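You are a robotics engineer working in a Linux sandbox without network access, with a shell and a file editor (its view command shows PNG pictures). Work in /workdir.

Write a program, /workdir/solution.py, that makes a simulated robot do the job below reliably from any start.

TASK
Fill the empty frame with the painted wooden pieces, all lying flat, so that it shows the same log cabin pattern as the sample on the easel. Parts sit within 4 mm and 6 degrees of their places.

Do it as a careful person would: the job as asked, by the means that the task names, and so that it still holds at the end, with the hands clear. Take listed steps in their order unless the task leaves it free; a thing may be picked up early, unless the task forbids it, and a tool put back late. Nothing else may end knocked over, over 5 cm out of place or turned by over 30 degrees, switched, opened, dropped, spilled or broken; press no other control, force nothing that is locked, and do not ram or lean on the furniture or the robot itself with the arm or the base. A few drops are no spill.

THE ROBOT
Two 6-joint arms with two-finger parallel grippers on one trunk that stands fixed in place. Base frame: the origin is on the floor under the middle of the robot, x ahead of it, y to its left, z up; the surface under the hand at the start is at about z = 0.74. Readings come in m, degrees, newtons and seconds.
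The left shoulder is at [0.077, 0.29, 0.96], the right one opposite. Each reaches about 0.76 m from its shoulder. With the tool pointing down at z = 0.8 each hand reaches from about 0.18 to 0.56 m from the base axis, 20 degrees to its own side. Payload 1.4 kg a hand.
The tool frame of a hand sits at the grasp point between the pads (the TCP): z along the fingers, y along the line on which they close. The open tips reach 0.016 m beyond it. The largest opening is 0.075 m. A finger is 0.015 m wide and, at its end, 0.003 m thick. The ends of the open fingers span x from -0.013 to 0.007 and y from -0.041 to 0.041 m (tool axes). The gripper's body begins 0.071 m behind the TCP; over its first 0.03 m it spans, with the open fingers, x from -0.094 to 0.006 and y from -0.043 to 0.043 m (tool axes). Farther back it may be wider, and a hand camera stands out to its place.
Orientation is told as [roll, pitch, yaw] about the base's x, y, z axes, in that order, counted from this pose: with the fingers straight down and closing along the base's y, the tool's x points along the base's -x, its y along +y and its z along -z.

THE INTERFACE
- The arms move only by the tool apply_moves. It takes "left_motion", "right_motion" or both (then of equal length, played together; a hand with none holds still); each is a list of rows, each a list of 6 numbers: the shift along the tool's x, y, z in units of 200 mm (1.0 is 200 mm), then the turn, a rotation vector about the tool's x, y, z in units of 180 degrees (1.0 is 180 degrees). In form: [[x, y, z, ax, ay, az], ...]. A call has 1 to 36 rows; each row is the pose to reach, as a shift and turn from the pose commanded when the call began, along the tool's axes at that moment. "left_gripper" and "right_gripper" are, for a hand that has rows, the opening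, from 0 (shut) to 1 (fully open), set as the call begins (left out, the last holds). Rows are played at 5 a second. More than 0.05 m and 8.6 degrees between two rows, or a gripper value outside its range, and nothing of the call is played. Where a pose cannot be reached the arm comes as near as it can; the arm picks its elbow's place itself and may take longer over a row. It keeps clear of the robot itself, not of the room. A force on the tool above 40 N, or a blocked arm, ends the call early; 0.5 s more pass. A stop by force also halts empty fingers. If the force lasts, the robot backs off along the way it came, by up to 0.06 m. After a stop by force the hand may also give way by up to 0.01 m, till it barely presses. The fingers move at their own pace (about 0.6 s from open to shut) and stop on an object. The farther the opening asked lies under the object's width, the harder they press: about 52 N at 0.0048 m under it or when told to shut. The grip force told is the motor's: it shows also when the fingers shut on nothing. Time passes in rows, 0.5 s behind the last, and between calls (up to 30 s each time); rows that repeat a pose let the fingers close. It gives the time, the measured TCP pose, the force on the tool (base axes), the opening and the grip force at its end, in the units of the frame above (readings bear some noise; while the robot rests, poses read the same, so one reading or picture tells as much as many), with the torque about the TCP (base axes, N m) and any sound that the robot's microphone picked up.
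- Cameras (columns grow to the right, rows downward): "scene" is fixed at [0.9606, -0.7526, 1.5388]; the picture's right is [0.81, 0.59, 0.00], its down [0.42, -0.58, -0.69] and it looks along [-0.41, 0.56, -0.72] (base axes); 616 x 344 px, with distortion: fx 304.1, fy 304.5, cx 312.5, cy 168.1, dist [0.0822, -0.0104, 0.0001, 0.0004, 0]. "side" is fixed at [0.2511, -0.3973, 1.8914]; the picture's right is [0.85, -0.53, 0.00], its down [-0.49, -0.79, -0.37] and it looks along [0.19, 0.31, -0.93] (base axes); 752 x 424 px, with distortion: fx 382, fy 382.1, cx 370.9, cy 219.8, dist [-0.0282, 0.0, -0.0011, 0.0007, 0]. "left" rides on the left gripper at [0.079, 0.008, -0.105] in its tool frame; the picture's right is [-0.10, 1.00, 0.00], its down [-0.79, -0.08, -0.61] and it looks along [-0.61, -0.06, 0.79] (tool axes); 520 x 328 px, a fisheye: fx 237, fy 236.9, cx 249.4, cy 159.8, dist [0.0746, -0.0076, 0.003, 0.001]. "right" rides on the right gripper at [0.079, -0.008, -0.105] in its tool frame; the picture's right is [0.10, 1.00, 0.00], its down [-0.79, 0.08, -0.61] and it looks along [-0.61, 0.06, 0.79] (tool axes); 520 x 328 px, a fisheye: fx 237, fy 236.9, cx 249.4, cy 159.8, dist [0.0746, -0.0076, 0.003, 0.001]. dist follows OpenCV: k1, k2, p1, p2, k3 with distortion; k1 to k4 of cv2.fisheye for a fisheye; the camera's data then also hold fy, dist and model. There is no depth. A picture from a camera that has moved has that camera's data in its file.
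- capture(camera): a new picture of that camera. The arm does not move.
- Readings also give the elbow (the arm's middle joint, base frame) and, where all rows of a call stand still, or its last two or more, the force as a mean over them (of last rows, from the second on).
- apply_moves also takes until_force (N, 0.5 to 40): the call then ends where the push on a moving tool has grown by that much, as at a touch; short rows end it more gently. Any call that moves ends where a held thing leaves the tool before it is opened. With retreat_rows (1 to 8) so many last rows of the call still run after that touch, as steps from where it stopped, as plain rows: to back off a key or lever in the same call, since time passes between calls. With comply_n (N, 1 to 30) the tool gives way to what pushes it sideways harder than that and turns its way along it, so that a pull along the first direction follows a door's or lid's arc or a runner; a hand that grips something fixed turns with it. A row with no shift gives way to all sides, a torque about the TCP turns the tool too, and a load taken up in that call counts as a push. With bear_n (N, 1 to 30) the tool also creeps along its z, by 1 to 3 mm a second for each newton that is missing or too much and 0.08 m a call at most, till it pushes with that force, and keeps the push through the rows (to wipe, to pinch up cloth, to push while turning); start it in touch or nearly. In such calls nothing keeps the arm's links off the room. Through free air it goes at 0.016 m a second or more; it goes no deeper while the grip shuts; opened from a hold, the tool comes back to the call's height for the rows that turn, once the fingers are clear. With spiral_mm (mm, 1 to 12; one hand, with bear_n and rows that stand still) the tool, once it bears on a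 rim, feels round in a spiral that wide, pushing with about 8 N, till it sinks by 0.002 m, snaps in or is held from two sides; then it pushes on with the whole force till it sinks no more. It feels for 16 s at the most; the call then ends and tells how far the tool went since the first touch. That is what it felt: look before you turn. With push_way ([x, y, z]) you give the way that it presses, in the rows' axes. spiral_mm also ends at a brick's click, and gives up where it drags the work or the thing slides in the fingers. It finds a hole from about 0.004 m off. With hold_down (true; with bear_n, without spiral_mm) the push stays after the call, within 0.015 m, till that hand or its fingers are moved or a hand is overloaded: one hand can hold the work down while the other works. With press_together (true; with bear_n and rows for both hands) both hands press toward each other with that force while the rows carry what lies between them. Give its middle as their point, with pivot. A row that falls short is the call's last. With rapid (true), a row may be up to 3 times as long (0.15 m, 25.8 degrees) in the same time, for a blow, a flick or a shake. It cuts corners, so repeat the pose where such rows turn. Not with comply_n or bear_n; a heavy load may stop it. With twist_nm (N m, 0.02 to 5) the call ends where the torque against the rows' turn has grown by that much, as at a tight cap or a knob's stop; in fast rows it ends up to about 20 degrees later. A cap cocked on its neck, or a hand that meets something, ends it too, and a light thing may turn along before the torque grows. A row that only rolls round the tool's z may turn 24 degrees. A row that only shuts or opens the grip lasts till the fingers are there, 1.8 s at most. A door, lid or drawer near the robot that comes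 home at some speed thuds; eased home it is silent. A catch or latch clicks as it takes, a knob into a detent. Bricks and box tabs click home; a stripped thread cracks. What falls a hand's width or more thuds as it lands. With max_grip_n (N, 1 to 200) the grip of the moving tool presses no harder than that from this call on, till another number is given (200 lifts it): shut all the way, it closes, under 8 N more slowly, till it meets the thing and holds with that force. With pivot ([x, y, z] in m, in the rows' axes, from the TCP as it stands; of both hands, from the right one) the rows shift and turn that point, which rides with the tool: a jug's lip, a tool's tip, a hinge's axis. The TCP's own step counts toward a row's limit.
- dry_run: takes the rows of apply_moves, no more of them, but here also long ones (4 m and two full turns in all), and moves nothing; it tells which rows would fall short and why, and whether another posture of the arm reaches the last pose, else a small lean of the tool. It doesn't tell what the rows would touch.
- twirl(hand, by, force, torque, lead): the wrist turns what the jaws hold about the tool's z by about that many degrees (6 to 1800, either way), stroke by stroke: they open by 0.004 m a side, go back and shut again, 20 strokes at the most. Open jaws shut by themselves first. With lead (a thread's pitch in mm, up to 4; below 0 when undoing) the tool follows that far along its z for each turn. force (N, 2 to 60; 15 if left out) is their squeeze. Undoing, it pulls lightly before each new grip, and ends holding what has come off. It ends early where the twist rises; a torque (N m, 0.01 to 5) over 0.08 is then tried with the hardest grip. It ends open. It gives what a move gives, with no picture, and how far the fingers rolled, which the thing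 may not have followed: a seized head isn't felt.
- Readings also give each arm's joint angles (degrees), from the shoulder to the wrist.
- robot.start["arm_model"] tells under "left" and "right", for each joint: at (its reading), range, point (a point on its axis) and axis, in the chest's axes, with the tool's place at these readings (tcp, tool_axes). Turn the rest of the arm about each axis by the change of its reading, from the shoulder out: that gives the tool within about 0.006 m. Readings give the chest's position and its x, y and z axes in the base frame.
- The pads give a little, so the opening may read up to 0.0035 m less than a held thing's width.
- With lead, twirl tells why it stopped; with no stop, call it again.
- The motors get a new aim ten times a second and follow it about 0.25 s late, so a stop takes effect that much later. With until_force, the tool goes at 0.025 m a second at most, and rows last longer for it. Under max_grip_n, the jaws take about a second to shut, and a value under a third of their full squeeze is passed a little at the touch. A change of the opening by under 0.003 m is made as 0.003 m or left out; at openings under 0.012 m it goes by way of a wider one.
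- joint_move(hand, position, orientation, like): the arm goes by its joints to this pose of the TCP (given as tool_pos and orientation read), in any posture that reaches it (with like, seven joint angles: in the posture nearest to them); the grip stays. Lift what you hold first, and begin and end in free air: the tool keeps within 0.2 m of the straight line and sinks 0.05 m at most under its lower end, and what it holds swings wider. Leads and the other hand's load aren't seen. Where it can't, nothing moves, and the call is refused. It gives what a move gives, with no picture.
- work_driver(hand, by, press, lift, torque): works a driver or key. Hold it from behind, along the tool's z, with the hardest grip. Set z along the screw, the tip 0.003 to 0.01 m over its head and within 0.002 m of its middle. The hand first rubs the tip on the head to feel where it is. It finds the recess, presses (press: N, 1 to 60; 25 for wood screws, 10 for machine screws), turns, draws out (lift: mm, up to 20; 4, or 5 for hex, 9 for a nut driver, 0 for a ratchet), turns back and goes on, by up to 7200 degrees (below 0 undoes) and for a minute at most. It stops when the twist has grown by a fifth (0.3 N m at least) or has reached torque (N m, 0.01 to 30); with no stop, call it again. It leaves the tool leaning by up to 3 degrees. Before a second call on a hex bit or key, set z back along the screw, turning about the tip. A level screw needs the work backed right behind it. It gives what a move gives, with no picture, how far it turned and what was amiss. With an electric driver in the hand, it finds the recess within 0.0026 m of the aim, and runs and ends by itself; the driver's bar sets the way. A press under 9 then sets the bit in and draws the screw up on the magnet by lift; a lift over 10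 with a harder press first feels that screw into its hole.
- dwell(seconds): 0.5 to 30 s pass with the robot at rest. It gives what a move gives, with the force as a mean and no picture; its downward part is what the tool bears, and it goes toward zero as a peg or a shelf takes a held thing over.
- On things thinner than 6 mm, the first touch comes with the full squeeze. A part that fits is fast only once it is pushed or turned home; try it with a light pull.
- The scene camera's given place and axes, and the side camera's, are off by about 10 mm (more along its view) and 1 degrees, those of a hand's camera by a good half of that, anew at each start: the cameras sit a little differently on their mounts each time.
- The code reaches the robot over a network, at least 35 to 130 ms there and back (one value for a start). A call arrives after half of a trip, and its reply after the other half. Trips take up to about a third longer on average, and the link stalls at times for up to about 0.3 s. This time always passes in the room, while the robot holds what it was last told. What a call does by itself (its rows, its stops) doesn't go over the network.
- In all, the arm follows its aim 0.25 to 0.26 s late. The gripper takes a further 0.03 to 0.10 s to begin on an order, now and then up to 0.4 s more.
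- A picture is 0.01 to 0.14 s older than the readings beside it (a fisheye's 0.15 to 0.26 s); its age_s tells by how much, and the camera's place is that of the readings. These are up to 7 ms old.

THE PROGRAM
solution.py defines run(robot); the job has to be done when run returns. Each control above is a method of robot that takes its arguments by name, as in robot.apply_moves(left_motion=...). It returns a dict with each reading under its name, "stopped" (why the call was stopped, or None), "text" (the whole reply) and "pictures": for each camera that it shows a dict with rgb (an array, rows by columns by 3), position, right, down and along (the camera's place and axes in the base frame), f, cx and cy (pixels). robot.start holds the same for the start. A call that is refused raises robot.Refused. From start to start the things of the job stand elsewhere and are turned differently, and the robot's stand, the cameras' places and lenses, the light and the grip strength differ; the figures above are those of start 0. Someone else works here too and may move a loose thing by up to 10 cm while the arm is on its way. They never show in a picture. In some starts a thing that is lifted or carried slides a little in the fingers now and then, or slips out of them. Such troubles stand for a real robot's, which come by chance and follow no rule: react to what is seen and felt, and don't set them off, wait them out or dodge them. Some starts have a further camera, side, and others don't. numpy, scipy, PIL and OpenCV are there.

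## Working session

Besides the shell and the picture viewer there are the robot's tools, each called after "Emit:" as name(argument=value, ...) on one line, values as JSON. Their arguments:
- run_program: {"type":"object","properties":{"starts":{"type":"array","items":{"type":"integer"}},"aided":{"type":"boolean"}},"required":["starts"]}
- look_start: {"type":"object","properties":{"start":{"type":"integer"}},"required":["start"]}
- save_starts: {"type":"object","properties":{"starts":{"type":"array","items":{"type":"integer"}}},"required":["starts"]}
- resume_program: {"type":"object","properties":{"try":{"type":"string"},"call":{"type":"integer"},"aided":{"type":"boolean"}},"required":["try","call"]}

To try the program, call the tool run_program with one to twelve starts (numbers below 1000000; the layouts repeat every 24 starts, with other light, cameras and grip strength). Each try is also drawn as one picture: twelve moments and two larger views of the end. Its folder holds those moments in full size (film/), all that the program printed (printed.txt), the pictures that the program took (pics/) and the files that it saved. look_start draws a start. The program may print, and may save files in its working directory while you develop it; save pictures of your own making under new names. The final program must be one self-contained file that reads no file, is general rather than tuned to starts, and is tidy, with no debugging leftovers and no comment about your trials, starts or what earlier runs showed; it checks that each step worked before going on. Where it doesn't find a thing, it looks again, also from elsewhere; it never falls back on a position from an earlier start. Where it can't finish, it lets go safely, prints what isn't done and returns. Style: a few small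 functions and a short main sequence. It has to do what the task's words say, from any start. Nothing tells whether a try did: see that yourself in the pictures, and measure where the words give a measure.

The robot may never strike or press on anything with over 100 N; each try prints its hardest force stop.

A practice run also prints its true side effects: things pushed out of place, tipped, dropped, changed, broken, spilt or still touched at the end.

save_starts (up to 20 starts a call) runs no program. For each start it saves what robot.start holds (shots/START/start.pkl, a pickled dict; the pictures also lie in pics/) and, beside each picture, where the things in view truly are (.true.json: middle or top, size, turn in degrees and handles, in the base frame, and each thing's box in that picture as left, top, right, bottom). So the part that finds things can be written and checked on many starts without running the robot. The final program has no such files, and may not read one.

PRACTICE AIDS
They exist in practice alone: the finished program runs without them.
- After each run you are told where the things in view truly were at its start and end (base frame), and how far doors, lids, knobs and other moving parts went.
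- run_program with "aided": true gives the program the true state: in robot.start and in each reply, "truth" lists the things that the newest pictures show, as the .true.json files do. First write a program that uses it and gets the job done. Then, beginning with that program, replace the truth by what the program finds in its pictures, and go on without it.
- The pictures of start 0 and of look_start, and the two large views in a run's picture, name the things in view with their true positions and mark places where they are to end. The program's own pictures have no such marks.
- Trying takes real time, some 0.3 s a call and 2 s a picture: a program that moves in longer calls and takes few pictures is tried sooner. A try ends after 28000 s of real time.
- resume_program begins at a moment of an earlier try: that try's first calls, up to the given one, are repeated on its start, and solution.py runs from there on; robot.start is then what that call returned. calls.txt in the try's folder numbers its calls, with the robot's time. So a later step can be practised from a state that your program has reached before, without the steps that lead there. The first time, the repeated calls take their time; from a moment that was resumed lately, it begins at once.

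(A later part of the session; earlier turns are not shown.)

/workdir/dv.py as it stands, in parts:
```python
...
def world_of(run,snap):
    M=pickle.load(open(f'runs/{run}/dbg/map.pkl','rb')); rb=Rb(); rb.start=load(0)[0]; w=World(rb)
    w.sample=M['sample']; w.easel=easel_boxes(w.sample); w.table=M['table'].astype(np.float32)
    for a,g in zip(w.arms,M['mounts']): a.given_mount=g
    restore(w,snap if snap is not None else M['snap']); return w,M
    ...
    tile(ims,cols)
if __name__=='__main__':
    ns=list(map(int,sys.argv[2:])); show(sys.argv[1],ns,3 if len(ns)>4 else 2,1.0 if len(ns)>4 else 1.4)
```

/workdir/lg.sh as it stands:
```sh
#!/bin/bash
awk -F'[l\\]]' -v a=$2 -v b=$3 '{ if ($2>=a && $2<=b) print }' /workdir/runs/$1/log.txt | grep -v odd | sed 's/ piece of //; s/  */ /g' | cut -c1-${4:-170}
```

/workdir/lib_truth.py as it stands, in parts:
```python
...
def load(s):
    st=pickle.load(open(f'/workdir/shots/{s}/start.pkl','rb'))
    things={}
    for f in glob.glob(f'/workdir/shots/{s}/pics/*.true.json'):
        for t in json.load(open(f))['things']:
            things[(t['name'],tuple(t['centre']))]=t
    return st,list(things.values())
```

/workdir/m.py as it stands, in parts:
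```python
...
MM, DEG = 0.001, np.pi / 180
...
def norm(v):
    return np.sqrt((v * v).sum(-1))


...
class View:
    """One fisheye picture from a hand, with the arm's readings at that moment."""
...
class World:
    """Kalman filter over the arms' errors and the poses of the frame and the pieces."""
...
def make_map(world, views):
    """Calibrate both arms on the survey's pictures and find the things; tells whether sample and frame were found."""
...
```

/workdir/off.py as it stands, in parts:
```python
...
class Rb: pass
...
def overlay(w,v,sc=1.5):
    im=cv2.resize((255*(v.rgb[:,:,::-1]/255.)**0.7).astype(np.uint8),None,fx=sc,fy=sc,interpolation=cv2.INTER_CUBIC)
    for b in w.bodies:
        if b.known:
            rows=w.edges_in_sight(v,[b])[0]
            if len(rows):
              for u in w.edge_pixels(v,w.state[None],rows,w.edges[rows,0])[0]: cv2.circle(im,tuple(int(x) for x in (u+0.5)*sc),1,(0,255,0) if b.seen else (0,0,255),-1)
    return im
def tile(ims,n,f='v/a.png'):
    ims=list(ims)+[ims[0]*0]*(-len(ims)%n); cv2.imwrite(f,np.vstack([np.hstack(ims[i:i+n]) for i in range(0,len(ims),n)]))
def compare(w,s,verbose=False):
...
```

```bash
cd /workdir && export OMP_NUM_THREADS=1 OPENBLAS_NUM_THREADS=1 && cat > u2.py <<'E'
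import re,glob,sys,numpy as np
for f in sorted(glob.glob('runs/03[2-4]*/log.txt')):
    last=None; J=[]
    for l in open(f):
        m=re.search(r'look ([lr]) \S+ frame 1 (\S+) \[\s*(\S+)\s+(\S+?)\s*\]',l)
        if m and float(m[2])>0.78:
            cur=(m[1],np.array([float(m[3]),float(m[4])]))
            if last and last[0]!=cur[0]: J.append(np.linalg.norm(cur[1]-last[1]))
            last=cur
    print(f[5:-8],len(J),np.round(J[:14]).astype(int))
E
python u2.py; cat src/f_survey.py; grep -n -i "frame" all_truth.txt | sed -n 20,24p | cut -c1-200
```

```text
032_start73 4 [1 0 0 0]
032_start76 8 [0 0 0 0 1 1 0 1]
032_start78 17 [0 0 0 0 0 0 0 0 0 0 0 0 0 0]
032_start80 20 [0 1 0 0 0 1 0 0 0 1 0 0 0 0]
032_start81 22 [1 0 0 0 0 0 1 0 0 0 0 0 0 0]
032_start82 12 [1 0 0 0 0 0 0 0 0 1 0 2]
032_start83 10 [0 0 0 1 0 0 0 0 1 0]
032_start87 0 []
032_start88 20 [0 0 0 0 0 0 0 0 0 0 0 0 0 0]
032_start92 13 [0 0 0 1 0 0 0 0 0 0 0 0 0]
032_start93 23 [0 0 0 0 1 0 1 0 0 0 1 0 1 0]
032_start96 14 [1 0 0 1 0 0 0 0 1 0 2 1 1 0]
033_start101 12 [0 1 0 0 0 0 0 1 0 0 0 2]
033_start103 24 [1 1 1 0 0 1 0 0 0 0 1 1 0 0]
033_start108 11 [1 0 0 0 0 0 1 0 1 0 1]
033_start109 12 [0 1 1 1 1 0 0 0 0 2 1 1]
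033_start110 11 [0 0 0 1 0 1 0 0 0 0 0]
033_start111 0 []
033_start113 22 [0 2 1 1 0 4 1 0 0 1 0 0 0 0]
033_start117 27 [0 1 1 1 1 0 0 0 0 0 0 0 0 0]
033_start69 17 [1 0 0 1 0 0 0 0 0 0 0 0 1 1]
033_start87 0 []
033_start98 14 [0 1 0 1 0 0 1 0 0 0 0 1 1 1]
033_start99 19 [0 0 0 0 0 1 0 1 1 0 0 0 1 1]
034_start114 15 [0 0 0 0 0 0 0 1 0 0 0 0 0 1]
034_start115 13 [0 0 0 0 0 0 0 0 1 0 0 0 0]
034_start118 15 [2 0 0 0 0 1 0 0 0 1 0 0 0 0]
034_start119 12 [0 0 1 0 2 0 0 0 0 0 0 0]
034_start120 9 [0 0 0 0 0 0 0 2 1]
034_start121 7 [0 0 0 1 0 1 2]
034_start122 5 [0 0 0 0 0]
034_start123 13 [0 0 0 0 1 2 0 0 1 0 1 0 2]
034_start127 12 [0 0 0 0 0 0 0 0 0 0 0 1]
034_start135 0 []
034_start140 11 [0 0 0 0 1 0 0 0 2 0 0]
034_start141 24 [12  1 16 14 14 16 14 15 15 16 14 18 18 19]
# ---------------------------------------------------------------- the first survey

# Bearing, radius, height, tilt, lean and turn of the tool.
STATIONS = [(-55, 0.25, 0.96, -10, 0, 0), (-35, 0.4, 0.92, 0, 15, -40), (15, 0.35, 1.0, 10, 0, -100),
            (25, 0.4, 0.96, 10, 0, -75), (0, 0.35, 0.96, 20, -20, -20), (-10, 0.25, 0.94, -10, 0, 0),
            (45, 0.33, 0.93, 0, 0, 0), (20, 0.35, 0.96, 20, 20, 20), (-5, 0.3, 1.0, 10, -15, 40),
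            (-5, 0.4, 1.0, 30, 0, 75), (-35, 0.35, 1.0, 10, 0, 100)]
PARKED = (-60, 0.28, 0.98, 0, 0, 0)
TABLE_TINT = np.array([1.0, 0.72, 0.46])
CELL = 3 * MM
CELLS = grid(np.arange(-0.1, 1.0, CELL), np.arange(-1.0, 0.9, CELL))
MAP_SHAPE = len(np.arange(-0.1, 1.0, CELL)), -1


def balance_colours(arm, views):
    """Scale the camera's channels so that the table gets its usual tint."""
    pixels = np.concatenate([view.rgb[:200:4, 100:420:4].reshape(-1, 3) for view in views]).astype(float)
    warmth = pixels[:, 0] - pixels[:, 2]
    arm.balance = np.float32(TABLE_TINT / np.median(pixels[warmth > 0.6 * np.percentile(warmth, 97)], axis=0))


def calibrate_fingers(world, arm, views):
    found, prior = fingertip_pixels(views), world.state.copy()
    for _ in range(3):
        R, p = arm.mount(arm.error + np.r_[np.zeros((1, 24)), 1e-6 * np.eye(24)])
        pixels = views[0].pixels((fingertips(views[0].opening) - p[:, None]) @ R).reshape(25, 4)
        jacobian = np.zeros((4, len(prior)))
        jacobian[:, arm.index] = (pixels[1:] - pixels[0]).T / 1e-6
        cov = world.correct(prior, world.cov, jacobian, found.ravel() - pixels[0], np.ones(4))
    world.cov = cov


def calibrate_roughly(world, views):
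    """Adjust the arms until patches of the same paint coincide between the pictures."""
    blobs = [[(paint, pixels) for paint in range(DARK) if paint != WHITE for pixels in view.patches(paint)] for view in views]
    centres = [np.array([pixels.mean(0) for _, pixels in found]).reshape(-1, 2) for found in blobs]
    source, colour = np.array([(n, colour) for n, found in enumerate(blobs) for colour, _ in found]).T
    first, second = np.nonzero((colour[:, None] == colour) & (source[:, None] < source))
    prior = world.state.copy()
    for scale in np.geomspace(0.06, 0.005, 16):
        errors = world.state[:48] + np.r_[np.zeros((1, 48)), 1e-6 * np.eye(48)]
        spots = np.concatenate([view.on_plane(pixels, TABLE + 0.6 * STRIP, errors[:, view.arm.index])
                                for view, pixels in zip(views, centres)], axis=1)[..., :2]
        near = norm(spots[0] - np.array([views[n].arm.base[:2] for n in source])) < 0.85
        gaps = spots[:, first] - spots[:, second]
        weight = near[first] * near[second] / (1 + (norm(gaps[0]) / scale) ** 2) ** 2 / scale**2
        jacobian = np.zeros((2 * len(first), len(prior)))
        jacobian[:, :48] = (gaps[1:] - gaps[0]).reshape(48, -1).T / 1e-6
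        world.correct(prior, world.cov, jacobian, -gaps[0].ravel(), np.repeat(weight, 2))


def paint_map(views, height):
    """For each cell of a level plane, the share of the pictures that show each label there."""
    votes = np.zeros((len(CELLS), HIDDEN + 1), np.float32)
    points = np.c_[CELLS, np.full(len(CELLS), height)]
    for view in views:
        way = view.arm.camera(view.q)[1] - points
        weight = (way[:, 2] / norm(way)) ** 2 / norm(way)
        cells = np.flatnonzero(weight > 0.2)
        votes[cells, view.at(view.project(points[cells]))] += weight[cells]
    return (votes[:, :HIDDEN] / (votes[:, :HIDDEN].sum(1, keepdims=True) + 0.2)).reshape(*MAP_SHAPE, HIDDEN)


def find_table(shares):
    """Distance of each cell from the table's edge."""
    bare = cv2.morphologyEx(np.uint8(shares[..., OTHER] > 0.6), cv2.MORPH_OPEN, np.ones((7, 7)))
    _, patches, stats, _ = cv2.connectedComponentsWithStats(bare)
    hull = cv2.convexHull(cv2.findNonZero(np.uint8(patches == 1 + stats[1:, 4].argmax())))
    return CELL * cv2.distanceTransform(cv2.fillConvexPoly(0 * bare, hull, 1), cv2.DIST_L2, 3)


def find_sample(world, views):
    """Pose of the sample on its easel, from the rings of paint round its red square."""
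    marks = [(piece.slot[0] + slot_half(piece) * step * np.eye(2)[piece.slot[1]], piece.paint)
             for piece in world.pieces for step in (-0.7, 0, 0.7)]
    points, colours = np.array([[*xy, 0] for xy, _ in marks]), np.array([colour for _, colour in marks])

    def score(poses):
        R = rot(2, poses[:, 3]) @ rot(1, -poses[:, 4])
        spots = poses[:, None, :3] + points @ R.transpose(0, 2, 1)
        return np.mean([view.at(view.project(spots)) == colours for view in views], axis=(0, 2))

    guesses = []
    for view in views:
        count, _, stats, centres = cv2.connectedComponentsWithStats(np.uint8(view.labels == 0))
        for spot in view.on_plane(centres[1:][stats[1:, 4] > 40], TABLE + 0.108):
            guesses += [[*spot, yaw, 59 * DEG] for yaw in np.arange(-80, 81, 20) * DEG]
    if not guesses:
        return None
    guesses = np.array(guesses)
    pose, fit = best_of(score, guesses[score(guesses).argmax()], np.array([0.01, 0.01, 0.01, 0.15, 0.05]), world.rng, 80, 7)
    return pose if fit > 0.05 else None


def find_frame(world, shares, facing):
    """The frame is a dark square with table all round it."""
    dark, cells = shares[..., DARK] - shares[..., OTHER], np.arange(-45, 46) * CELL
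    best = -np.inf
    for yaw in facing + np.arange(-45, 45, 3) * DEG:
        extent = abs(grid(cells, cells) @ rot(2, yaw)[:2, :2]).max(1).reshape(91, 91)
        inside, ring = extent < FRAME_OUT, abs(extent - FRAME_OUT - 0.01) < 0.01
        response = cv2.filter2D(dark, -1, np.float32(inside / inside.sum() - ring / ring.sum())) * (world.table > 0.05)
        if response.max() > best:
            best, pose = response.max(), (rot(2, yaw), np.r_[CELLS[response.argmax()], TABLE + FRAME_HEIGHT / 2])
    if best > 1:
        world.put(world.frame, pose, LYING)
    return best > 1


def rectangle(points):
    """Centre, yaw, length and width of the least rectangle round some points of the table."""
    centre, size, angle = cv2.minAreaRect(np.float32(points[:, :2] / MM))
    return np.r_[np.array(centre) * MM, (angle + 90 * (size[1] > size[0])) * DEG, max(size) * MM, min(size) * MM]


def find_pieces(world, shares):
    """Share out the patches of each paint among the pieces by their sizes."""
    for paint in {piece.paint for piece in world.pieces}:
        count, patches = cv2.connectedComponents(np.uint8((shares[..., paint] > 0.5) & (world.table > 0)))
        found = np.array([rectangle(CELLS[patches.ravel() == n]) for n in range(1, count)]).reshape(-1, 5)
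        pieces = [piece for piece in world.pieces if piece.paint == paint]
        misfit = np.array([norm((found[:, 3:] - 2 * piece.half[:2]) * [1, 0.7]) for piece in pieces])
        for row, column in zip(*linear_sum_assignment(np.minimum(misfit, 22 * MM) ** 2)):
            if misfit[row, column] < 22 * MM:
                world.put(pieces[row], (rot(2, found[column, 2]), np.r_[found[column, :2], TABLE + STRIP / 2]), LYING)


def easel_boxes(sample):
    """The leaning board, and the ledge that it stands on."""
    level, foot = rot(2, sample[3]), np.r_[sample[:2], TABLE]
    board = level @ rot(1, -sample[4])
    return [(board, sample[:3] + board @ [0.015, 0, -0.015], np.array([0.135, 0.112, 0.022])),
            (level, foot + level @ [0.01, 0, 0], np.array([0.085, 0.112, 0.025]))]


def table_margin(world, points):
    """How far points are inside the table's edge."""
    cells = np.clip((points[..., :2] - CELLS[0]) / CELL, 0, np.array(world.table.shape) - 1).astype(int)
    return world.table[cells[..., 0], cells[..., 1]]


def fit_to_patch(world, view, piece, pixels):
    """Lay a piece over a patch of its paint, flat on the table or propped up; gives how well that fits, and the pose."""
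    trials = []
    for lift, play in ((0, LYING), (6 * MM, LOOSE), (13 * MM, LOOSE), (22 * MM, LOOSE)):
        x, y, yaw, length, _ = rectangle(view.on_plane(pixels, TABLE + STRIP + lift))
        if -14 * MM < length - 2 * piece.half[0] < 30 * MM and not any(trial[0] > 1.65 for trial in trials):
            world.put(piece, (rot(2, yaw), np.array([x, y, TABLE + STRIP / 2 + lift])), play)
            world.state[piece.index], score = world.guess(view, piece, world.state[piece.index], 1.5 * play)
            world.align_alone(view, [piece], (5, 3, 2))
            world.try_poses(view, piece, world.moved_along(piece, SLIDES[:2]), 0.04)
            pose = world.pose(piece)
            propped = world.clearance(carried(pose, outline(piece)), boxes=world.boxes([piece])) < 4 * MM
            likely = 0.12 if lift == 0 else 0.0 if propped else -0.3
            trials.append(((piece.fit + max(score, 0)) * (piece.shown > 7) + likely, pose, play))
    piece.known = False
    return max(trials, key=lambda trial: trial[0], default=(0, None, None))


def discover(world, view, piece):
    """Look for a piece among the patches of its paint, telling it from others of that paint."""
    rivals = [other for other in world.pieces if other.paint == piece.paint and other.parent is None]
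    before = {other: (world.pose(other), other.known, other.play) for other in rivals}
    labels = world.labels_without(view, [other for other in world.seated() if other.paint == piece.paint])
    state, cov, found = world.state.copy(), world.cov.copy(), {}
    for other in rivals:
        other.known = False
    for pixels in view.patches(piece.paint, labels):
        spot = view.on_plane(pixels.mean(0)[None], TABLE + STRIP)
        if (table_margin(world, spot) > 0 and norm(spot - view.arm.camera(view.q)[1]) < 0.5
                and world.clearance(spot[None] + 0.03 * Z, boxes=world.easel) > 0):
            *trial, winner = max(((*fit_to_patch(world, view, other, pixels), other) for other in rivals), key=lambda t: t[0])
            elsewhere = before[winner][1] and winner is not piece and norm(before[winner][0][1] - spot) > 0.03
            if trial[0] > found.get(winner, [1.45 if elsewhere else 1.05])[0]:
                found[winner] = trial
    world.state[:], world.cov = state, cov
    for other in rivals:
        pose, other.known, other.play = before[other]
        if other in found and not (other.known and norm(pose[1] - found[other][1][1]) < 6 * MM):
            world.put(other, *found[other][1:])
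            other.proof = 0.0
        other.seen = other in found
    for other, (_, pose, _) in found.items():
        if piece not in found and piece.known and norm(before[piece][0][1] - pose[1]) < 0.02:
            world.put(piece, before[other][0], LYING)
            piece.known, piece.proof = before[other][1], 0.0
    return piece.seen


def make_map(world, views):
    """Calibrate both arms on the survey's pictures and find the things; tells whether sample and frame were found."""
    for arm in world.arms:
        own = [view for view in views if view.arm is arm]
        balance_colours(arm, own)
        calibrate_fingers(world, arm, own)
        for view in own:
            view.label()
    calibrate_roughly(world, views)
    world.table = find_table(paint_map(views, TABLE))
    world.sample = find_sample(world, views)
    if world.sample is None:
        return False
    world.easel = easel_boxes(world.sample)
    for view in views:
        view.labels = world.labels_without(view, [])
    shares = paint_map(views, TABLE + 0.9 * STRIP)
    if not find_frame(world, shares, world.sample[3]):
        return False
    find_pieces(world, shares)
    cov = world.cov.copy()
    for _ in range(2):
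        world.cov = cov.copy()
        for view in views:
            world.absorb(view)
    for piece in world.pieces:
        for view in views:
            if not piece.known:
                discover(world, view, piece)
    return True


325:    empty frame [0.51, -0.07, 0.747] [0.206, 0.206, 0.014] -90.0 0 {}
342:    empty frame [0.594, -0.075, 0.747] [0.206, 0.206, 0.014] 94.0 0 {}
359:    empty frame [0.405, -0.079, 0.747] [0.206, 0.206, 0.014] -3.0 0 {}
376:    empty frame [0.524, -0.066, 0.747] [0.206, 0.206, 0.014] -102.0 0 {}
393:    empty frame [0.514, -0.147, 0.747] [0.206, 0.206, 0.014] -110.0 0 {}
```

```bash
cd /workdir && export OMP_NUM_THREADS=1 OPENBLAS_NUM_THREADS=1 && cat off.py | head -60; cat surv.py | head -60; cat src/c_view.py
```

```text
import pickle,glob,sys,time as _t
import numpy as np
from lib_truth import load
def src(parts):
    return ''.join(open(f).read() for f in sorted(glob.glob('/workdir/src/[%s]_*.py'%parts)))
open('/workdir/m.py','w').write(src('a-y'))
from m import *
import m
np.set_printoptions(precision=2,suppress=True,linewidth=200)
RUNS={0:'012',2:'013',6:'013',9:'013',13:'013',15:'013',20:'013',23:'013'}
class Rb: pass
def survey_views(s):
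    rb=Rb(); rb.start=load(s)[0]; w=World(rb); V=[]; G=[]
    for tag,h,r,pic in pickle.load(open(f'runs/{RUNS[s]}_start{s}/log.pkl','rb')):
        a=w.arms[h=='left']; a.read(r); (V if tag=='survey' else G).append(View(pic,a))
    return w,V,G
PAL=np.array([[0,0,255],[255,255,255],[0,170,0],[0,230,255],[255,60,0],[220,150,255],[160,0,120],[170,220,220],[160,160,0],[20,40,70],[90,130,170],[0,0,0]],np.uint8)
def overlay(w,v,sc=1.5):
    im=cv2.resize((255*(v.rgb[:,:,::-1]/255.)**0.7).astype(np.uint8),None,fx=sc,fy=sc,interpolation=cv2.INTER_CUBIC)
    for b in w.bodies:
        if b.known:
            rows=w.edges_in_sight(v,[b])[0]
            if len(rows):
              for u in w.edge_pixels(v,w.state[None],rows,w.edges[rows,0])[0]: cv2.circle(im,tuple(int(x) for x in (u+0.5)*sc),1,(0,255,0) if b.seen else (0,0,255),-1)
    return im
def tile(ims,n,f='v/a.png'):
    ims=list(ims)+[ims[0]*0]*(-len(ims)%n); cv2.imwrite(f,np.vstack([np.hstack(ims[i:i+n]) for i in range(0,len(ims),n)]))
def compare(w,s,verbose=False):
    T=load(s%24)[1]; A=[];B=[];dy=[];miss=[]
    for t in T:
        n=t['name'].split()[0]; b=w.frame if n=='empty' else [p for p in w.pieces if COLOURS[p.colour]==n and abs(2*p.half[0]-t['size'][0])<.002][0]
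        if not b.known: miss.append(f"{n}{t['size'][0]}"); continue
        R,p=w.pose(b); A.append(p[:2]); B.append(t['centre'][:2]); dy.append(wrap(angles_of(R)[2]-t['yaw']*DEG,np.pi/2 if n in('empty','red') else np.pi))
    A,B=np.array(A),np.array(B); a=np.median(dy); 
    for _ in range(3):
        E=(A-A.mean(0))@rot(2,a)[:2,:2]-(B-B.mean(0)); E-=np.median(E,0); C=B-B.mean(0); g=norm(E)<0.02; a+=(C[g,0]*E[g,1]-C[g,1]*E[g,0]).sum()/(C[g]**2).sum()
    print(s,'missing',miss,[str(p) for p in w.pieces if not p.known and p.colour==8],'shift',np.median(A-B,0)/MM,'rot %.2f'%(a/DEG),'err med %.1f max %.1f frame %.1f'%(np.median(norm(E))/MM,norm(E).max()/MM,norm(E[0])/MM),'yaw rms %.2f'%(np.std(dy)/DEG),'scale %.4f'%((C*E).sum()/(C**2).sum()),'sample',w.sample[:3],(w.sample[3:]/DEG).round())
def pin(w,s,doubt):
    for b in w.bodies: b.known=False
    for t in load(s%24)[1]:
        n=t['name'].split()[0]; b=w.frame if n=='empty' else [p for p in w.pieces if COLOURS[p.colour]==n and abs(2*p.half[0]-t['size'][0])<.002][0]
        w.put(b,(rot(2,t['yaw']*DEG),np.array(t['centre'])),doubt)
from vis0 import *
from cal0 import gripmask
from cal1 import mount
Ls=pickle.load(open('layouts.pkl','rb'))
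mask={h:cv2.erode(gripmask(load_pics(d,h)).astype(np.uint8),np.ones((15,15)),borderValue=0)>0 for h,d in(('right','runs/005_start0'),('left','runs/006_start0'))}
st,_=load(0); V={h:View(st['pictures'][h]) for h in BASE}; MT={h:mount(h) for h in BASE}
print({k:v for k,v in st['pictures']['right'].items() if k!='rgb'}); print(MT)
P=np.array([[np.r_[p['xy']+t*p['L']/2*np.array([np.cos(p['yaw']),np.sin(p['yaw'])]),0.75] for t in np.linspace(-1,1,5)] for s in Ls for p in Ls[s][1:]])
print(P[...,:2].min((0,1)),P[...,:2].max((0,1)))
def pose(h,s):
    az,r,z,tilt,lean,turn=s; m=1 if h=='right' else -1; az,tilt,lean,turn=np.radians([az*m,tilt,lean*m,turn*m])
    return rot(2,az)@rot(1,-tilt)@rot(0,lean)@rot(2,turn)@DOWN,np.array([BASE[h][0]+r*np.cos(az),BASE[h][1]+r*np.sin(az),z])
def cover(s):
    o=0
    for h in BASE:
        R,p=pose(h,s); q,d=ik(h,R,p)
        if d>0.49 or (q<LO+.15).any() or (q>HI-.15).any(): return None
        v=V[h]; v.R=R@MT[h][0]; v.t=p+R@MT[h][1]; uv=np.clip(np.round(v.project(P)).astype(int),0,[519,327])
        D=P[:,2]-v.t; dist=np.linalg.norm(D,axis=1); o=o+mask[h][uv[...,1],uv[...,0]].all(1)*(dist<0.55)*(-D[:,2]/dist>0.5)
    return o
rng=np.random.default_rng(1); turns=[0,0,-40,40,-75,75,-20,20,-100,100]; leans=[0,0,15,-15,0,0,-20,20,0,0]
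def rand(k): return [5*rng.integers(-11,11),rng.choice([.25,.3,.35,.4]),rng.choice([.92,.96,1.0]),rng.choice([-20,-10,0,10,20,30]),leans[k],turns[k]]
C=[[(s,c) for s in (rand(k) for _ in range(500)) if (c:=cover(s)) is not None] for k in range(10)]
cur=[c[0] for c in C]
for it in range(5):
    for k in range(10):
        base=sum(c for j,(s,c) in enumerate(cur) if j!=k); cur[k]=min(C[k],key=lambda o:np.exp(-1.0*(base+o[1])).sum())
n=sum(c for s,c in cur); print(np.bincount(n)); print(sorted([[float(x) for x in s] for s,c in cur])); print(P[n<2,2])
cv2.imwrite('v/a.png',np.hstack([mask[h]*255 for h in mask]).astype(np.uint8))
# ---------------------------------------------------------------- pictures

HUES = {"red": (-12, 10), "green": (84, 156), "teal": (164, 204), "blue": (208, 242),
        "purple": (248, 290), "pink": (292, 346), "yellow": (40, 72)}


class View:
    """One fisheye picture from a hand, with the arm's readings at that moment."""

    def __init__(self, picture, arm):
        self.arm, self.q, self.opening = arm, arm.joints_in(picture), arm.opening
        self.rgb = np.ascontiguousarray(picture["rgb"], np.uint8)
        self.size = np.array(self.rgb.shape[1::-1])
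        self.focal = np.array([picture["f"], picture["fy"]])
        self.centre = np.array([picture["cx"], picture["cy"]])
        self.lens = np.r_[picture["dist"][::-1], 1]
        self.labels = None

    def pixels(self, points):
        """Where points given in camera axes appear."""
        off_axis = norm(points[..., :2]) + 1e-12
        angle = np.minimum(np.arctan2(off_axis, points[..., 2]), 1.5)
        scale = angle * np.polyval(self.lens, angle**2) / off_axis
        return points[..., :2] * scale[..., None] * self.focal + self.centre

    def project(self, points):
        R, p = self.arm.camera(self.q)
        return self.pixels((points - p) @ R)

    def on_plane(self, pixels, height, error=None):
        """Where the rays through these pixels meet a level plane."""
        flat = (pixels - self.centre) / self.focal
        angle = radius = norm(flat) + 1e-12
        for _ in range(5):
            angle = radius / np.polyval(self.lens, angle**2)
        R, p = self.arm.camera(self.q, error)
        rays = np.c_[flat * (np.sin(angle) / radius)[:, None], np.cos(angle)] @ np.swapaxes(R, -1, -2)
        return p[..., None, :] + rays * (height - p[..., None, 2:]) / np.minimum(rays[..., 2:], -1e-3)

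    def hide(self, labels, corners, rim=1):
        """Mark as hidden what the convex body with these corners covers."""
        pixels = self.project(wireframe(corners, 7))
        pixels = pixels[norm(pixels - self.centre) < 1.55 * self.focal[0]]
        if len(pixels):
            hull = cv2.convexHull(pixels.round().astype(np.int32))
            cv2.fillConvexPoly(labels, hull, HIDDEN)
            cv2.polylines(labels, [hull], True, HIDDEN, rim)

    def label(self):
        """Sort the pixels by paint; those covered by the hand count as hidden."""
        smooth = cv2.GaussianBlur(self.rgb.astype(np.float32), (0, 0), 0.7)
        hue, saturation, value = cv2.split(cv2.cvtColor(smooth * self.arm.balance, cv2.COLOR_RGB2HSV))
        tone = {name: (hue - low) % 360 < high - low for name, (low, high) in HUES.items()}
        pale = saturation < np.interp(hue, [10, 20, 30, 45, 72, 85], [0.1, 0.18, 0.24, 0.3, 0.3, 0.1])
        tone["white"] = tone["cream"] = pale & (value > 0.8)
        tone["pink"] &= (saturation > 0.12) & (saturation < 0.62) & (value > 0.6)
        for name, least in (("red", 0.65), ("yellow", 0.4), ("green", 0.3), ("teal", 0.38), ("blue", 0.45), ("purple", 0.35)):
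            tone[name] &= (saturation > least) & (value > 0.12)
        dark = (value < 0.7) & ((hue < 22) | (hue > 180) | (saturation < 0.3))
        self.labels = np.select([tone[name] for name in COLOURS] + [dark], list(range(10)), OTHER).astype(np.uint8)
        R, p = self.arm.tool(self.q)
        parts = [finger[i:i + 2].reshape(-1, 3) for finger in finger_sections(self.opening) for i in range(4)]
        for corners in parts + [PALM[0] + SIGNS * (PALM[1] + 4 * MM)]:
            self.hide(self.labels, p + corners @ R.T, 6)
        rows, columns = np.indices(self.labels.shape)
        self.labels[np.hypot(columns - self.centre[0], rows - self.centre[1]) > 1.16 * self.focal[0]] = HIDDEN
        self.labels[:2] = self.labels[-2:] = self.labels[:, :2] = self.labels[:, -2:] = HIDDEN

    def at(self, pixels, image=None):
        index = np.clip(pixels + 0.5, 0, self.size - 1).astype(int)
        return (self.labels if image is None else image)[index[..., 1], index[..., 0]]

    def patches(self, paint, labels=None):
        """The pixels of every patch of this paint that is wholly in sight."""
        near_hidden = cv2.dilate(np.uint8(self.labels == HIDDEN), np.ones((3, 3))) > 0
        count, patches, stats, _ = cv2.connectedComponentsWithStats(np.uint8((self.labels if labels is None else labels) == paint))
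        return [np.argwhere(patches == n)[:, ::-1] for n in range(1, count)
                if stats[n, 4] > 80 and not near_hidden[patches == n].any()]

    def find_edges(self, pixels, inner, normal, reach):
        """Search across each expected edge for the step that leaves the face's colour."""
        image, taps = self.rgb.astype(np.float32), np.array([[-1], [0], [1]])
        tangent = (normal[:, ::-1] * [1, -1])[:, None, None]

        def sample(centres):
            spots = (centres[:, :, None] + taps * tangent).reshape(len(pixels), -1, 2).astype(np.float32)
            return cv2.remap(image, spots, None, cv2.INTER_LINEAR).reshape(len(pixels), -1, 3, 3).mean(2)

        steps = np.arange(-reach - 2, reach + 2.1, 0.5)
        profile = sample(pixels[:, None] + steps[:, None] * normal[:, None])
        slope = norm(profile[:, 5:-3] - profile[:, 3:-5])
        jump = norm(profile[:, 7:-1] - profile[:, 1:-7])
        foreign = norm(profile[:, 1:-7] - sample(inner[:, None]))
        score = (slope * np.exp(-(foreign / (0.5 * jump + 5)) ** 2))[:, 1:-1]
        score *= (slope[:, 1:-1] >= slope[:, 2:]) & (slope[:, 1:-1] >= slope[:, :-2])
        best, rows = score.argmax(1), np.arange(len(pixels))
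        before, peak, after = (slope[rows, best + k] for k in range(3))
        shift = steps[best + 5] + 0.25 * np.clip((before - after) / (before - 2 * peak + after - 1e-6), -1, 1)
        return pixels + shift[:, None] * normal, score[rows, best]


def fingertip_pixels(views):
    """The open fingers are the part of the picture that never shows the table's colour."""
    warmth = [cv2.GaussianBlur(view.rgb[..., 0].astype(np.float32) - view.rgb[..., 2], (0, 0), 0.7) for view in views]
    warmth = np.percentile(warmth, 80, axis=0)
    grey = np.uint8(warmth < 0.4 * np.percentile(warmth[:100], 80))
    patches = cv2.connectedComponents(grey)[1]
    hand = np.argwhere(patches == patches[-15, patches.shape[1] // 2])[:, ::-1]
    R, p = views[0].arm.mount()
    tips = []
    for expected in views[0].pixels((fingertips(views[0].opening) - p) @ R):
        finger = hand[abs(hand[:, 0] - expected[0]) < 55]
        top = finger[:, 1].min()
        tips.append([finger[finger[:, 1] <= top + 2, 0].mean(), top])
    return np.array(tips)


def fingertips(opening):
    return np.array([[FINGER[0, 2], side * (opening / 2 + 1.2 * MM), FINGER[0, 0]] for side in (-1, 1)])
```

```bash
cd /workdir && export OMP_NUM_THREADS=1 OPENBLAS_NUM_THREADS=1 && cat > u3.py <<'E'
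from dv import *
import re
def replay(run,verbose=False):
    M=pickle.load(open(f'runs/{run}/dbg/map.pkl','rb')); rb=Rb(); rb.start=load(0)[0]; w=World(rb)
    for a,g in zip(w.arms,M['mounts']): a.given_mount=g
    V=[]
    for side,q,op,png,lens in M['views']:
        v=View.__new__(View); v.arm=w.arms[side=='left']; v.q=q; v.opening=op; v.rgb=cv2.imdecode(png,1); v.size=np.array(v.rgb.shape[1::-1]); v.focal,v.centre,v.lens=lens; V.append(v)
    if verbose:
        ab=w.absorb; k=[0]
        def ab2(view,focus=None):
            b4=w.state.copy(); ab(view,focus); k[0]+=1
            J=[(str(b)[:3]+str(int(2000*b.half[0])),round(norm((w.state-b4)[b.index[:2]])/MM)) for b in w.pieces if norm((w.state-b4)[b.index[:2]])>4*MM]
            print(k[0],view.arm.side[0],'frame',w.frame.seen*1,'%.2f'%w.frame.fit,'%.0f'%w.frame.shown,w.state[w.frame.index[:2]]/MM,'seen',sum(b.seen for b in w.pieces),'/',sum(b.shown>4 for b in w.pieces),J)
        w.absorb=ab2
    make_map(w,V); return w,V
if __name__=='__main__':
    run=sys.argv[1]; w,V=replay(run,True); s=int(re.findall(r'\d+',run)[-1]); compare(w,s)
    for a in w.arms: print(a.error[:6]/DEG,a.error[12:15]/MM,a.error[15:18]/DEG,a.error[18:21]/MM,a.error[21:]/DEG)
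    ims=[]
    for k,v in enumerate(V):
        w.focus=None
        im=overlay(w,v,0.75); cv2.putText(im,str(k+1),(4,18),0,.6,(255,255,0),2); ims.append(im)
    tile(ims,4)
E
python u3.py 034_start141
```

```text
1 r frame 0 0.00 0 [395. -70.] seen 5 / 5 []
2 r frame 0 0.00 0 [395. -70.] seen 4 / 4 [('blu108', 6), ('tea162', 6)]
3 r frame 1 0.89 15 [393.98 -69.46] seen 7 / 7 [('red36', 7)]
4 r frame 1 0.91 22 [394.02 -69.53] seen 7 / 7 [('yel72', 12)]
5 r frame 1 0.87 11 [394.   -69.57] seen 8 / 8 []
6 r frame 1 0.82 40 [394.13 -69.5 ] seen 4 / 4 []
7 r frame 1 0.90 33 [395.71 -69.14] seen 5 / 5 [('pur126', 12), ('tea180', 6)]
8 r frame 1 0.91 30 [395.79 -69.13] seen 4 / 4 []
9 r frame 1 0.84 25 [395.79 -69.17] seen 6 / 6 []
10 r frame 1 0.78 31 [395.75 -69.22] seen 6 / 6 []
11 r frame 0 0.00 0 [395.75 -69.23] seen 5 / 5 []
12 l frame 0 0.00 0 [396.17 -68.71] seen 3 / 3 [('pur126', 20)]
13 l frame 0 0.00 0 [396.2  -68.78] seen 1 / 1 []
14 l frame 0 0.00 0 [396.97 -68.02] seen 7 / 7 [('yel72', 16), ('blu90', 8), ('pur126', 5)]
15 l frame 1 0.54 7 [396.57 -68.58] seen 9 / 9 [('red36', 12)]
16 l frame 0 0.00 0 [396.52 -68.64] seen 5 / 5 []
17 l frame 0 0.00 0 [396.47 -68.66] seen 3 / 3 []
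18 l frame 1 0.81 26 [395.28 -82.63] seen 5 / 6 [('yel90', 16)]
19 l frame 1 0.85 40 [395.  -82.6] seen 5 / 5 []
20 l frame 0 0.00 0 [395.03 -82.61] seen 6 / 6 []
21 l frame 0 0.00 0 [394.98 -82.65] seen 7 / 7 []
22 l frame 0 0.00 0 [394.98 -82.64] seen 3 / 3 []
23 r frame 0 0.00 0 [394.98 -82.64] seen 5 / 5 []
24 r frame 0 0.00 0 [394.98 -82.64] seen 4 / 4 []
25 r frame 1 0.91 15 [394.79 -69.28] seen 7 / 7 [('red36', 13), ('yel90', 12)]
26 r frame 1 0.92 22 [394.83 -69.16] seen 7 / 7 [('yel72', 13)]
27 r frame 1 0.87 11 [394.75 -69.27] seen 8 / 8 []
28 r frame 1 0.83 40 [394.74 -69.29] seen 4 / 4 []
29 r frame 1 0.90 33 [395.47 -69.15] seen 5 / 5 [('pur126', 15), ('tea180', 4)]
30 r frame 1 0.91 30 [395.58 -69.16] seen 4 / 4 []
31 r frame 1 0.84 24 [395.57 -69.25] seen 6 / 6 []
32 r frame 1 0.79 31 [395.53 -69.32] seen 6 / 6 []
33 r frame 0 0.00 0 [395.52 -69.33] seen 5 / 5 []
34 l frame 0 0.00 0 [395.74 -68.96] seen 3 / 3 [('pur126', 20)]
35 l frame 0 0.00 0 [395.79 -68.88] seen 1 / 1 []
36 l frame 0 0.00 0 [396.54 -68.29] seen 7 / 6 [('yel72', 15), ('pur126', 5)]
37 l frame 1 0.52 7 [396.25 -69.16] seen 8 / 9 []
38 l frame 0 0.00 0 [396.22 -69.19] seen 5 / 5 []
39 l frame 0 0.00 0 [396.13 -69.18] seen 3 / 3 []
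40 l frame 1 0.79 24 [395.35 -83.07] seen 5 / 5 [('yel90', 16)]
41 l frame 1 0.85 40 [395.09 -82.95] seen 5 / 5 []
42 l frame 0 0.00 0 [395.12 -82.93] seen 6 / 6 []
43 l frame 0 0.00 0 [395.09 -82.97] seen 7 / 7 []
44 l frame 0 0.00 0 [395.09 -82.95] seen 3 / 3 []
141 missing [] [] shift [-9.25  0.07] rot 0.64 err med 3.6 max 11.1 frame 1.9 yaw rms 0.47 scale -0.0113 sample [ 0.73 -0.22  0.85] [-8. 60.]
[-0.2   0.72 -1.34  2.02 -2.93  0.12] [ -5.86   2.91 -11.51] [-0.   -1.16 -0.12] [-0.37 -2.49 -6.74] [-0.4  -0.57 -0.23]
[ 0.57  1.08 -2.29  4.36 -0.12  0.88] [ -8.33  -8.45 -14.7 ] [ 0.17 -1.01  0.19] [-5.98 -9.63 -1.52] [-0.14 -0.42  0.23]
```

View /workdir/v/a.png

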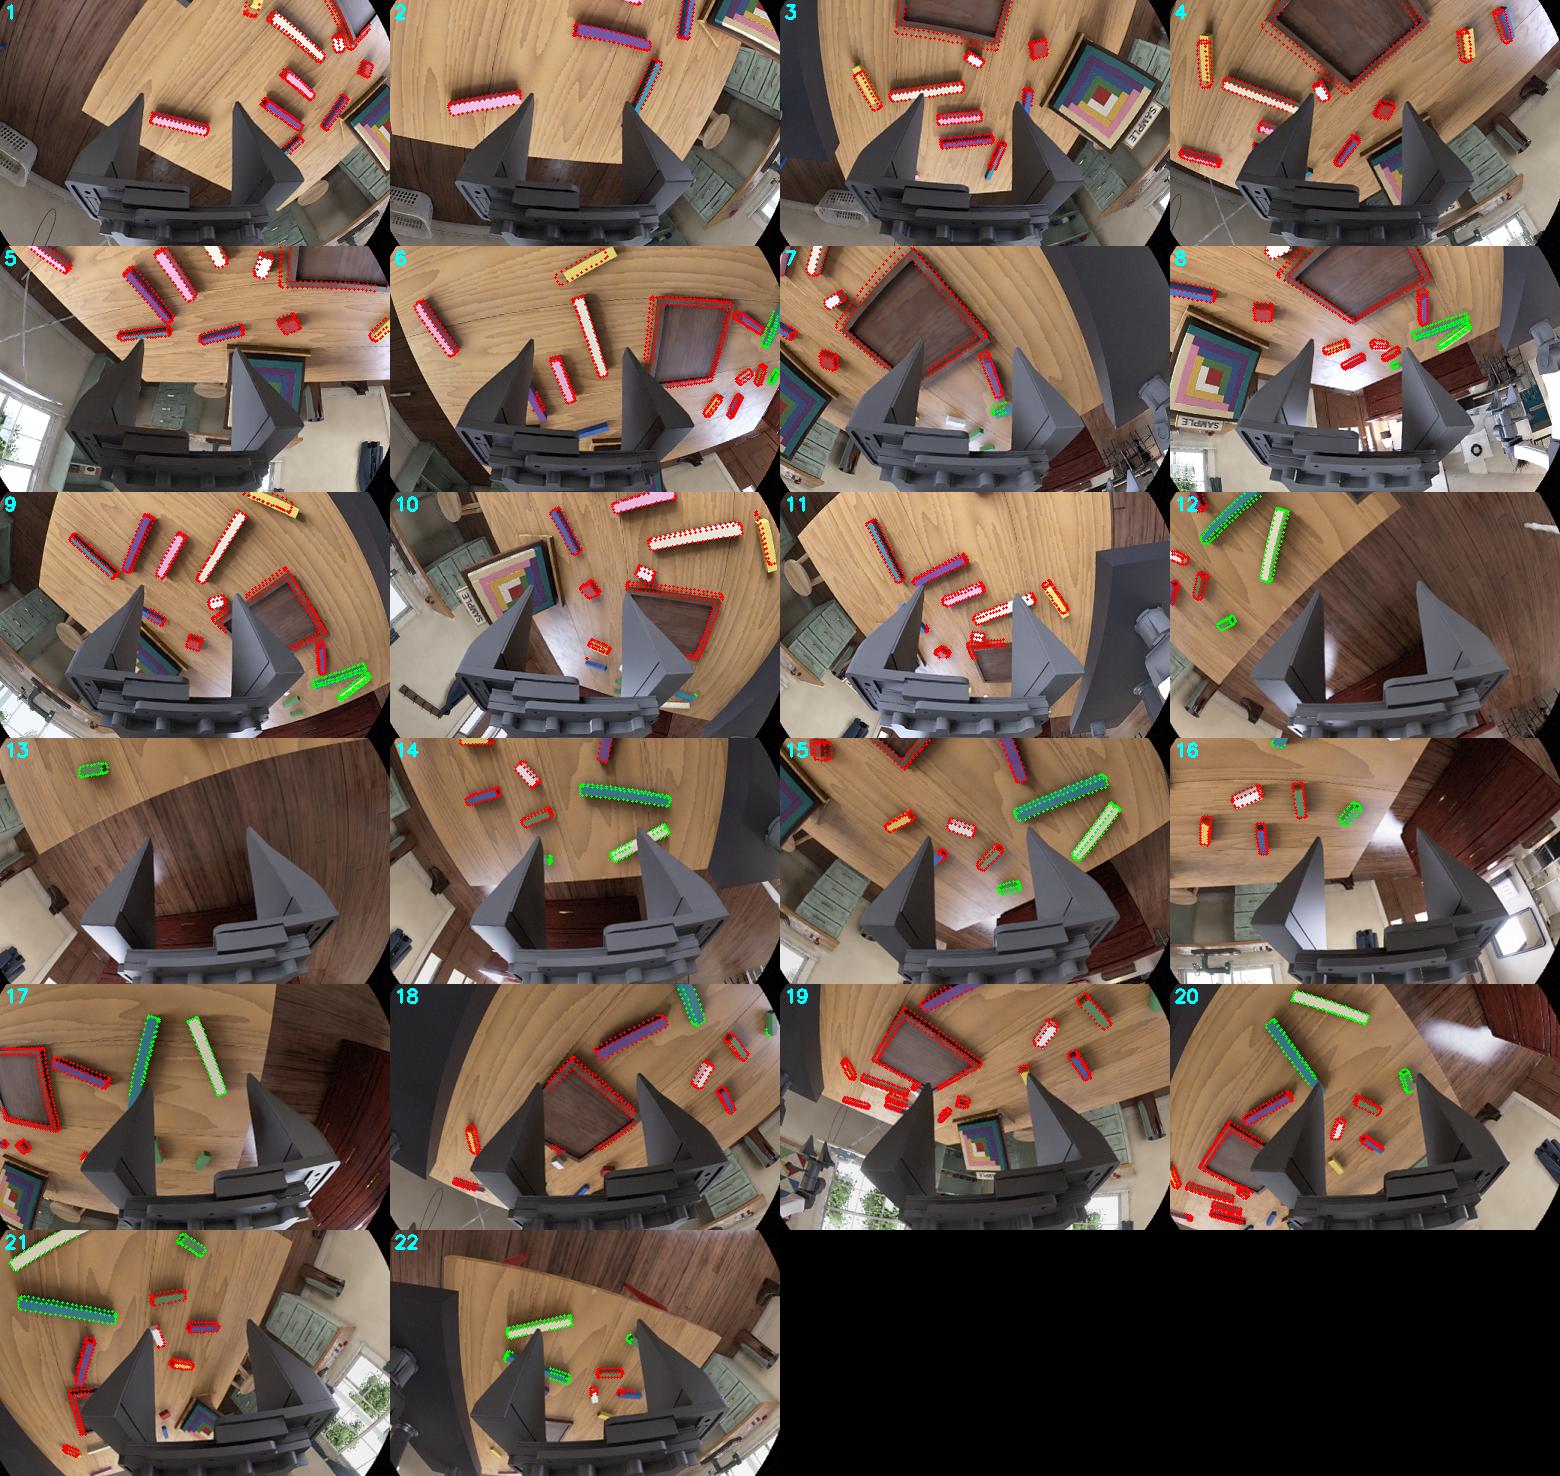

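```bash
cd /workdir && ./lg.sh 034_start141 1 8 150 | head -40; echo; ./lg.sh 034_start141 183 400 150 | grep -E "push|pick|lay|audit" | head -40; diff runs/034_start141/solution.py solution.py | head; for f in runs/03[2-4]*/log.txt; do echo -n "$(basename $(dirname $f)):$(grep -c 'held 0' $f) "; done
```

```text
[c51 l1] look l 0.25s frame 1 0.79 [395.5 -83.1] -2.6
[c51 l1] -> inspect True
[c51 l1] pick left teal180 mm tilt 0 roll 0 along 18
[c53 l2] look l 0.39s frame 1 0.74 [395.3 -83.1] -2.5
[c54 l2] glide [ 3.1 -0.5 -34.8] miss [-3.4 0.3 -0.9] [ 0.2 0.3 -0.1] dq [-0.1, -0.14, 0.59, -0.1, -0.1, -0.05] 
[c55 l3] look l 0.31s frame 0 0.00 [395.2 -83.1] -2.5
[c56 l3] glide [ 3.3 -0.3 -17.6] miss [-2.6 1.1 -1.4] [ 0.1 0.7 -0. ] dq [0.1, 0.35, 0.05, 0.28, -0.03, 0.12] 
[c57 l3] glide [ 2.6 -1.1 1.4] miss [ 1.7 -0.5 0.7] [-0.1 -0.5 -0. ] dq [-0.01, -0.24, 0.06, -0.33, 0.05, 0.02] 
[c58 l3] shut [0.0164, 0.0749]
[c59 l3] glide [ 0. 0. 50.] miss [ 1.6 0.5 -0. ] [-0.1 -0.5 0.2] dq [0.18, -0.15, 0.12, -0.46, 0.04, -0.02] 
[c60 l4] look l 0.48s frame 1 0.70 [384.7 -82.8] -2.5 held 0 0.76 [ 16.4 -0. -16.5] [ 0. -0.4 -180. ]
[c61 l5] look l 0.50s frame 1 0.69 [384.5 -82.8] -2.5 held 0 0.76 [ 16.4 -0. -16.5] [ 0. -0.4 -180. ]
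[c61 l5] -> pick True
[c61 l5] rest left teal180 mm
[c63 l6] look l 0.41s frame 1 0.91 [394.5 -83.2] -2.5 held 0 0.76 [ 16.4 -0. -16.5] [ 0. -0.4 -180. ]
[c64 l7] look l 0.38s frame 1 0.91 [394.5 -83.4] -2.5 held 0 0.76 [ 16.4 -0. -16.5] [ 0. -0.4 -180. ]
[c65 l7] glide [ -1.1 -2.3 -55.6] miss [-0.2 -0.5 0.2] [-0.1 -0. -0. ] dq [-0.06, -0.08, 0.09, -0.07, 0.05, -0.04] 
[c67 l7] glide [ 0. 0. 18.] miss [ 2.2 -0.1 -0.4] [-0.2 -0.4 0. ] dq [0.12, 0.06, -0.08, -0.42, 0.09, 0.11] 
[c68 l7] glide [ 0. 0. 30.] miss [ 0.6 0.9 -1.1] [-0.1 -0.3 0.1] dq [0.13, -0.12, 0.46, -0.62, -0.03, 0.02] 
[c69 l8] look l 0.26s frame 1 0.87 [395. -83.3] -2.5
[c69 l8] -> rest None
[c69 l8] pick left teal180 mm tilt 0 roll 0 along 18

[c616 l210] -> lay False gaps [ 0. 0. -0. 0. 0. -0.] roll 0.0 fit 0.90
[c616 l210] audit
[c624 l214] -> audit ['cream162 mm', 'teal piece of 162 mm']
[c624 l214] lay cream162 mm
[c626 l215] push cream162 mm left in lean 34 [11.9 0. 0. ]
[c631 l216] -> push None gaps [ 4.7 18.8 0.2 4.7 19.3 -0.2] roll 0.0 fit 0.58
[c631 l216] push cream162 mm right in lean 0 [-0. 27. 0.]
[c636 l217] -> push None gaps [ 3.9 0.2 0. 3.9 0.2 -0.1] roll -0.0 fit 0.81
[c638 l218] push cream162 mm left in lean 34 [12.7 0. 0. ]
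[c644 l220] -> push None gaps [ 4.7 0.4 0. 4.7 1. -0.1] roll 0.0 fit 0.79
[c649 l222] push cream162 mm left in lean 34 [13.7 0. -0. ]
[c655 l224] -> push None gaps [ 4.1 19. 0. 4.1 18.6 -0.1] roll 0.0 fit 0.58
[c655 l224] push cream162 mm right in lean 0 [-0. 28.3 0. ]
[c660 l225] -> push None gaps [ 4.4 0.5 0. 4.4 0.6 -0. ] roll 0.0 fit 0.84
[c662 l226] push cream162 mm left in lean 34 [14.3 0. -0. ]
[c667 l227] -> push None gaps [ 4.8 19.4 -0. 4.8 18.2 -0. ] roll 0.0 fit 0.62
[c667 l227] push cream162 mm right in lean 0 [ 0. 29.3 0. ]
[c672 l228] -> push None gaps [ 4.4 0.6 -0. 4.4 0.6 0. ] roll -0.0 fit 0.89
[c676 l230] push cream162 mm left in lean 34 [11.8 -0. -0. ]
[c681 l231] -> push None gaps [ 5.2 19.2 -0. 5.2 18.7 -0. ] roll 0.0 fit 0.57
[c681 l231] push cream162 mm right in lean 0 [ 0. 27. 0.]
[c686 l232] -> push None gaps [ 4.4 0.5 -0. 4.4 0.5 -0. ] roll -0.0 fit 0.88
[c688 l233] push cream162 mm left in lean 34 [12.9 -0. 0. ]
[c694 l235] -> push None gaps [ 4.8 0.8 0. 4.8 0.5 -0. ] roll 0.0 fit 0.80
[c699 l237] push cream162 mm left in lean 34 [13.8 0. 0. ]
[c704 l238] -> push None gaps [ 4. 19.5 0. 4. 18.4 0. ] roll 0.0 fit 0.59
[c704 l238] push cream162 mm right in lean 0 [ 0. 28.5 -0. ]
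[c709 l239] -> push None gaps [4.4 0.5 0. 4.4 0.7 0. ] roll 0.0 fit 0.85
[c711 l240] push cream162 mm left in lean 34 [14.3 -0. 0. ]
[c716 l241] -> push None gaps [ 4.1 19.3 -0. 4.1 18.2 0.1] roll 0.0 fit 0.58
[c716 l241] push cream162 mm right in lean 0 [ 0. 29.3 -0. ]
[c721 l242] -> push None gaps [ 4.4 3.5 -0. 4.4 3. 0. ] roll 0.0 fit 0.58
[c725 l244] push cream162 mm left in lean 34 [11.8 0. 0. ]
[c730 l245] -> push None gaps [ 4.6 19.3 -0. 4.6 18.7 0. ] roll 0.0 fit 0.60
[c730 l245] push cream162 mm right in lean 0 [-0. 27. 0.]
[c735 l246] -> push None gaps [ 4.4 0.8 -0. 4.4 0.7 0. ] roll 0.0 fit 0.87
[c737 l247] push cream162 mm left in lean 34 [12.9 -0. 0. ]
[c742 l248] -> push None gaps [ 5.1 19.7 -0. 5.1 18.7 0. ] roll 0.0 fit 0.65
[c742 l248] push cream162 mm right in lean 0 [ 0. 28.2 0. ]
[c747 l249] -> push None gaps [ 4.3 0.7 -0. 4.3 0.6 0. ] roll -0.0 fit 0.89
032_start73:0 032_start76:0 032_start78:5 032_start80:4 032_start81:4 032_start82:0 032_start83:10 032_start87:10 032_start88:6 032_start92:2 032_start93:0 032_start96:8 033_start101:6 033_start103:5 033_start108:2 033_start109:4 033_start110:0 033_start111:8 033_start113:0 033_start117:1 033_start69:0 033_start87:8 033_start98:2 033_start99:4 034_start114:4 034_start115:4 034_start118:2 034_start119:7 034_start120:7 034_start121:0 034_start122:96 034_start123:4 034_start127:4 034_start135:10 034_start140:2 034_start141:6 
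```

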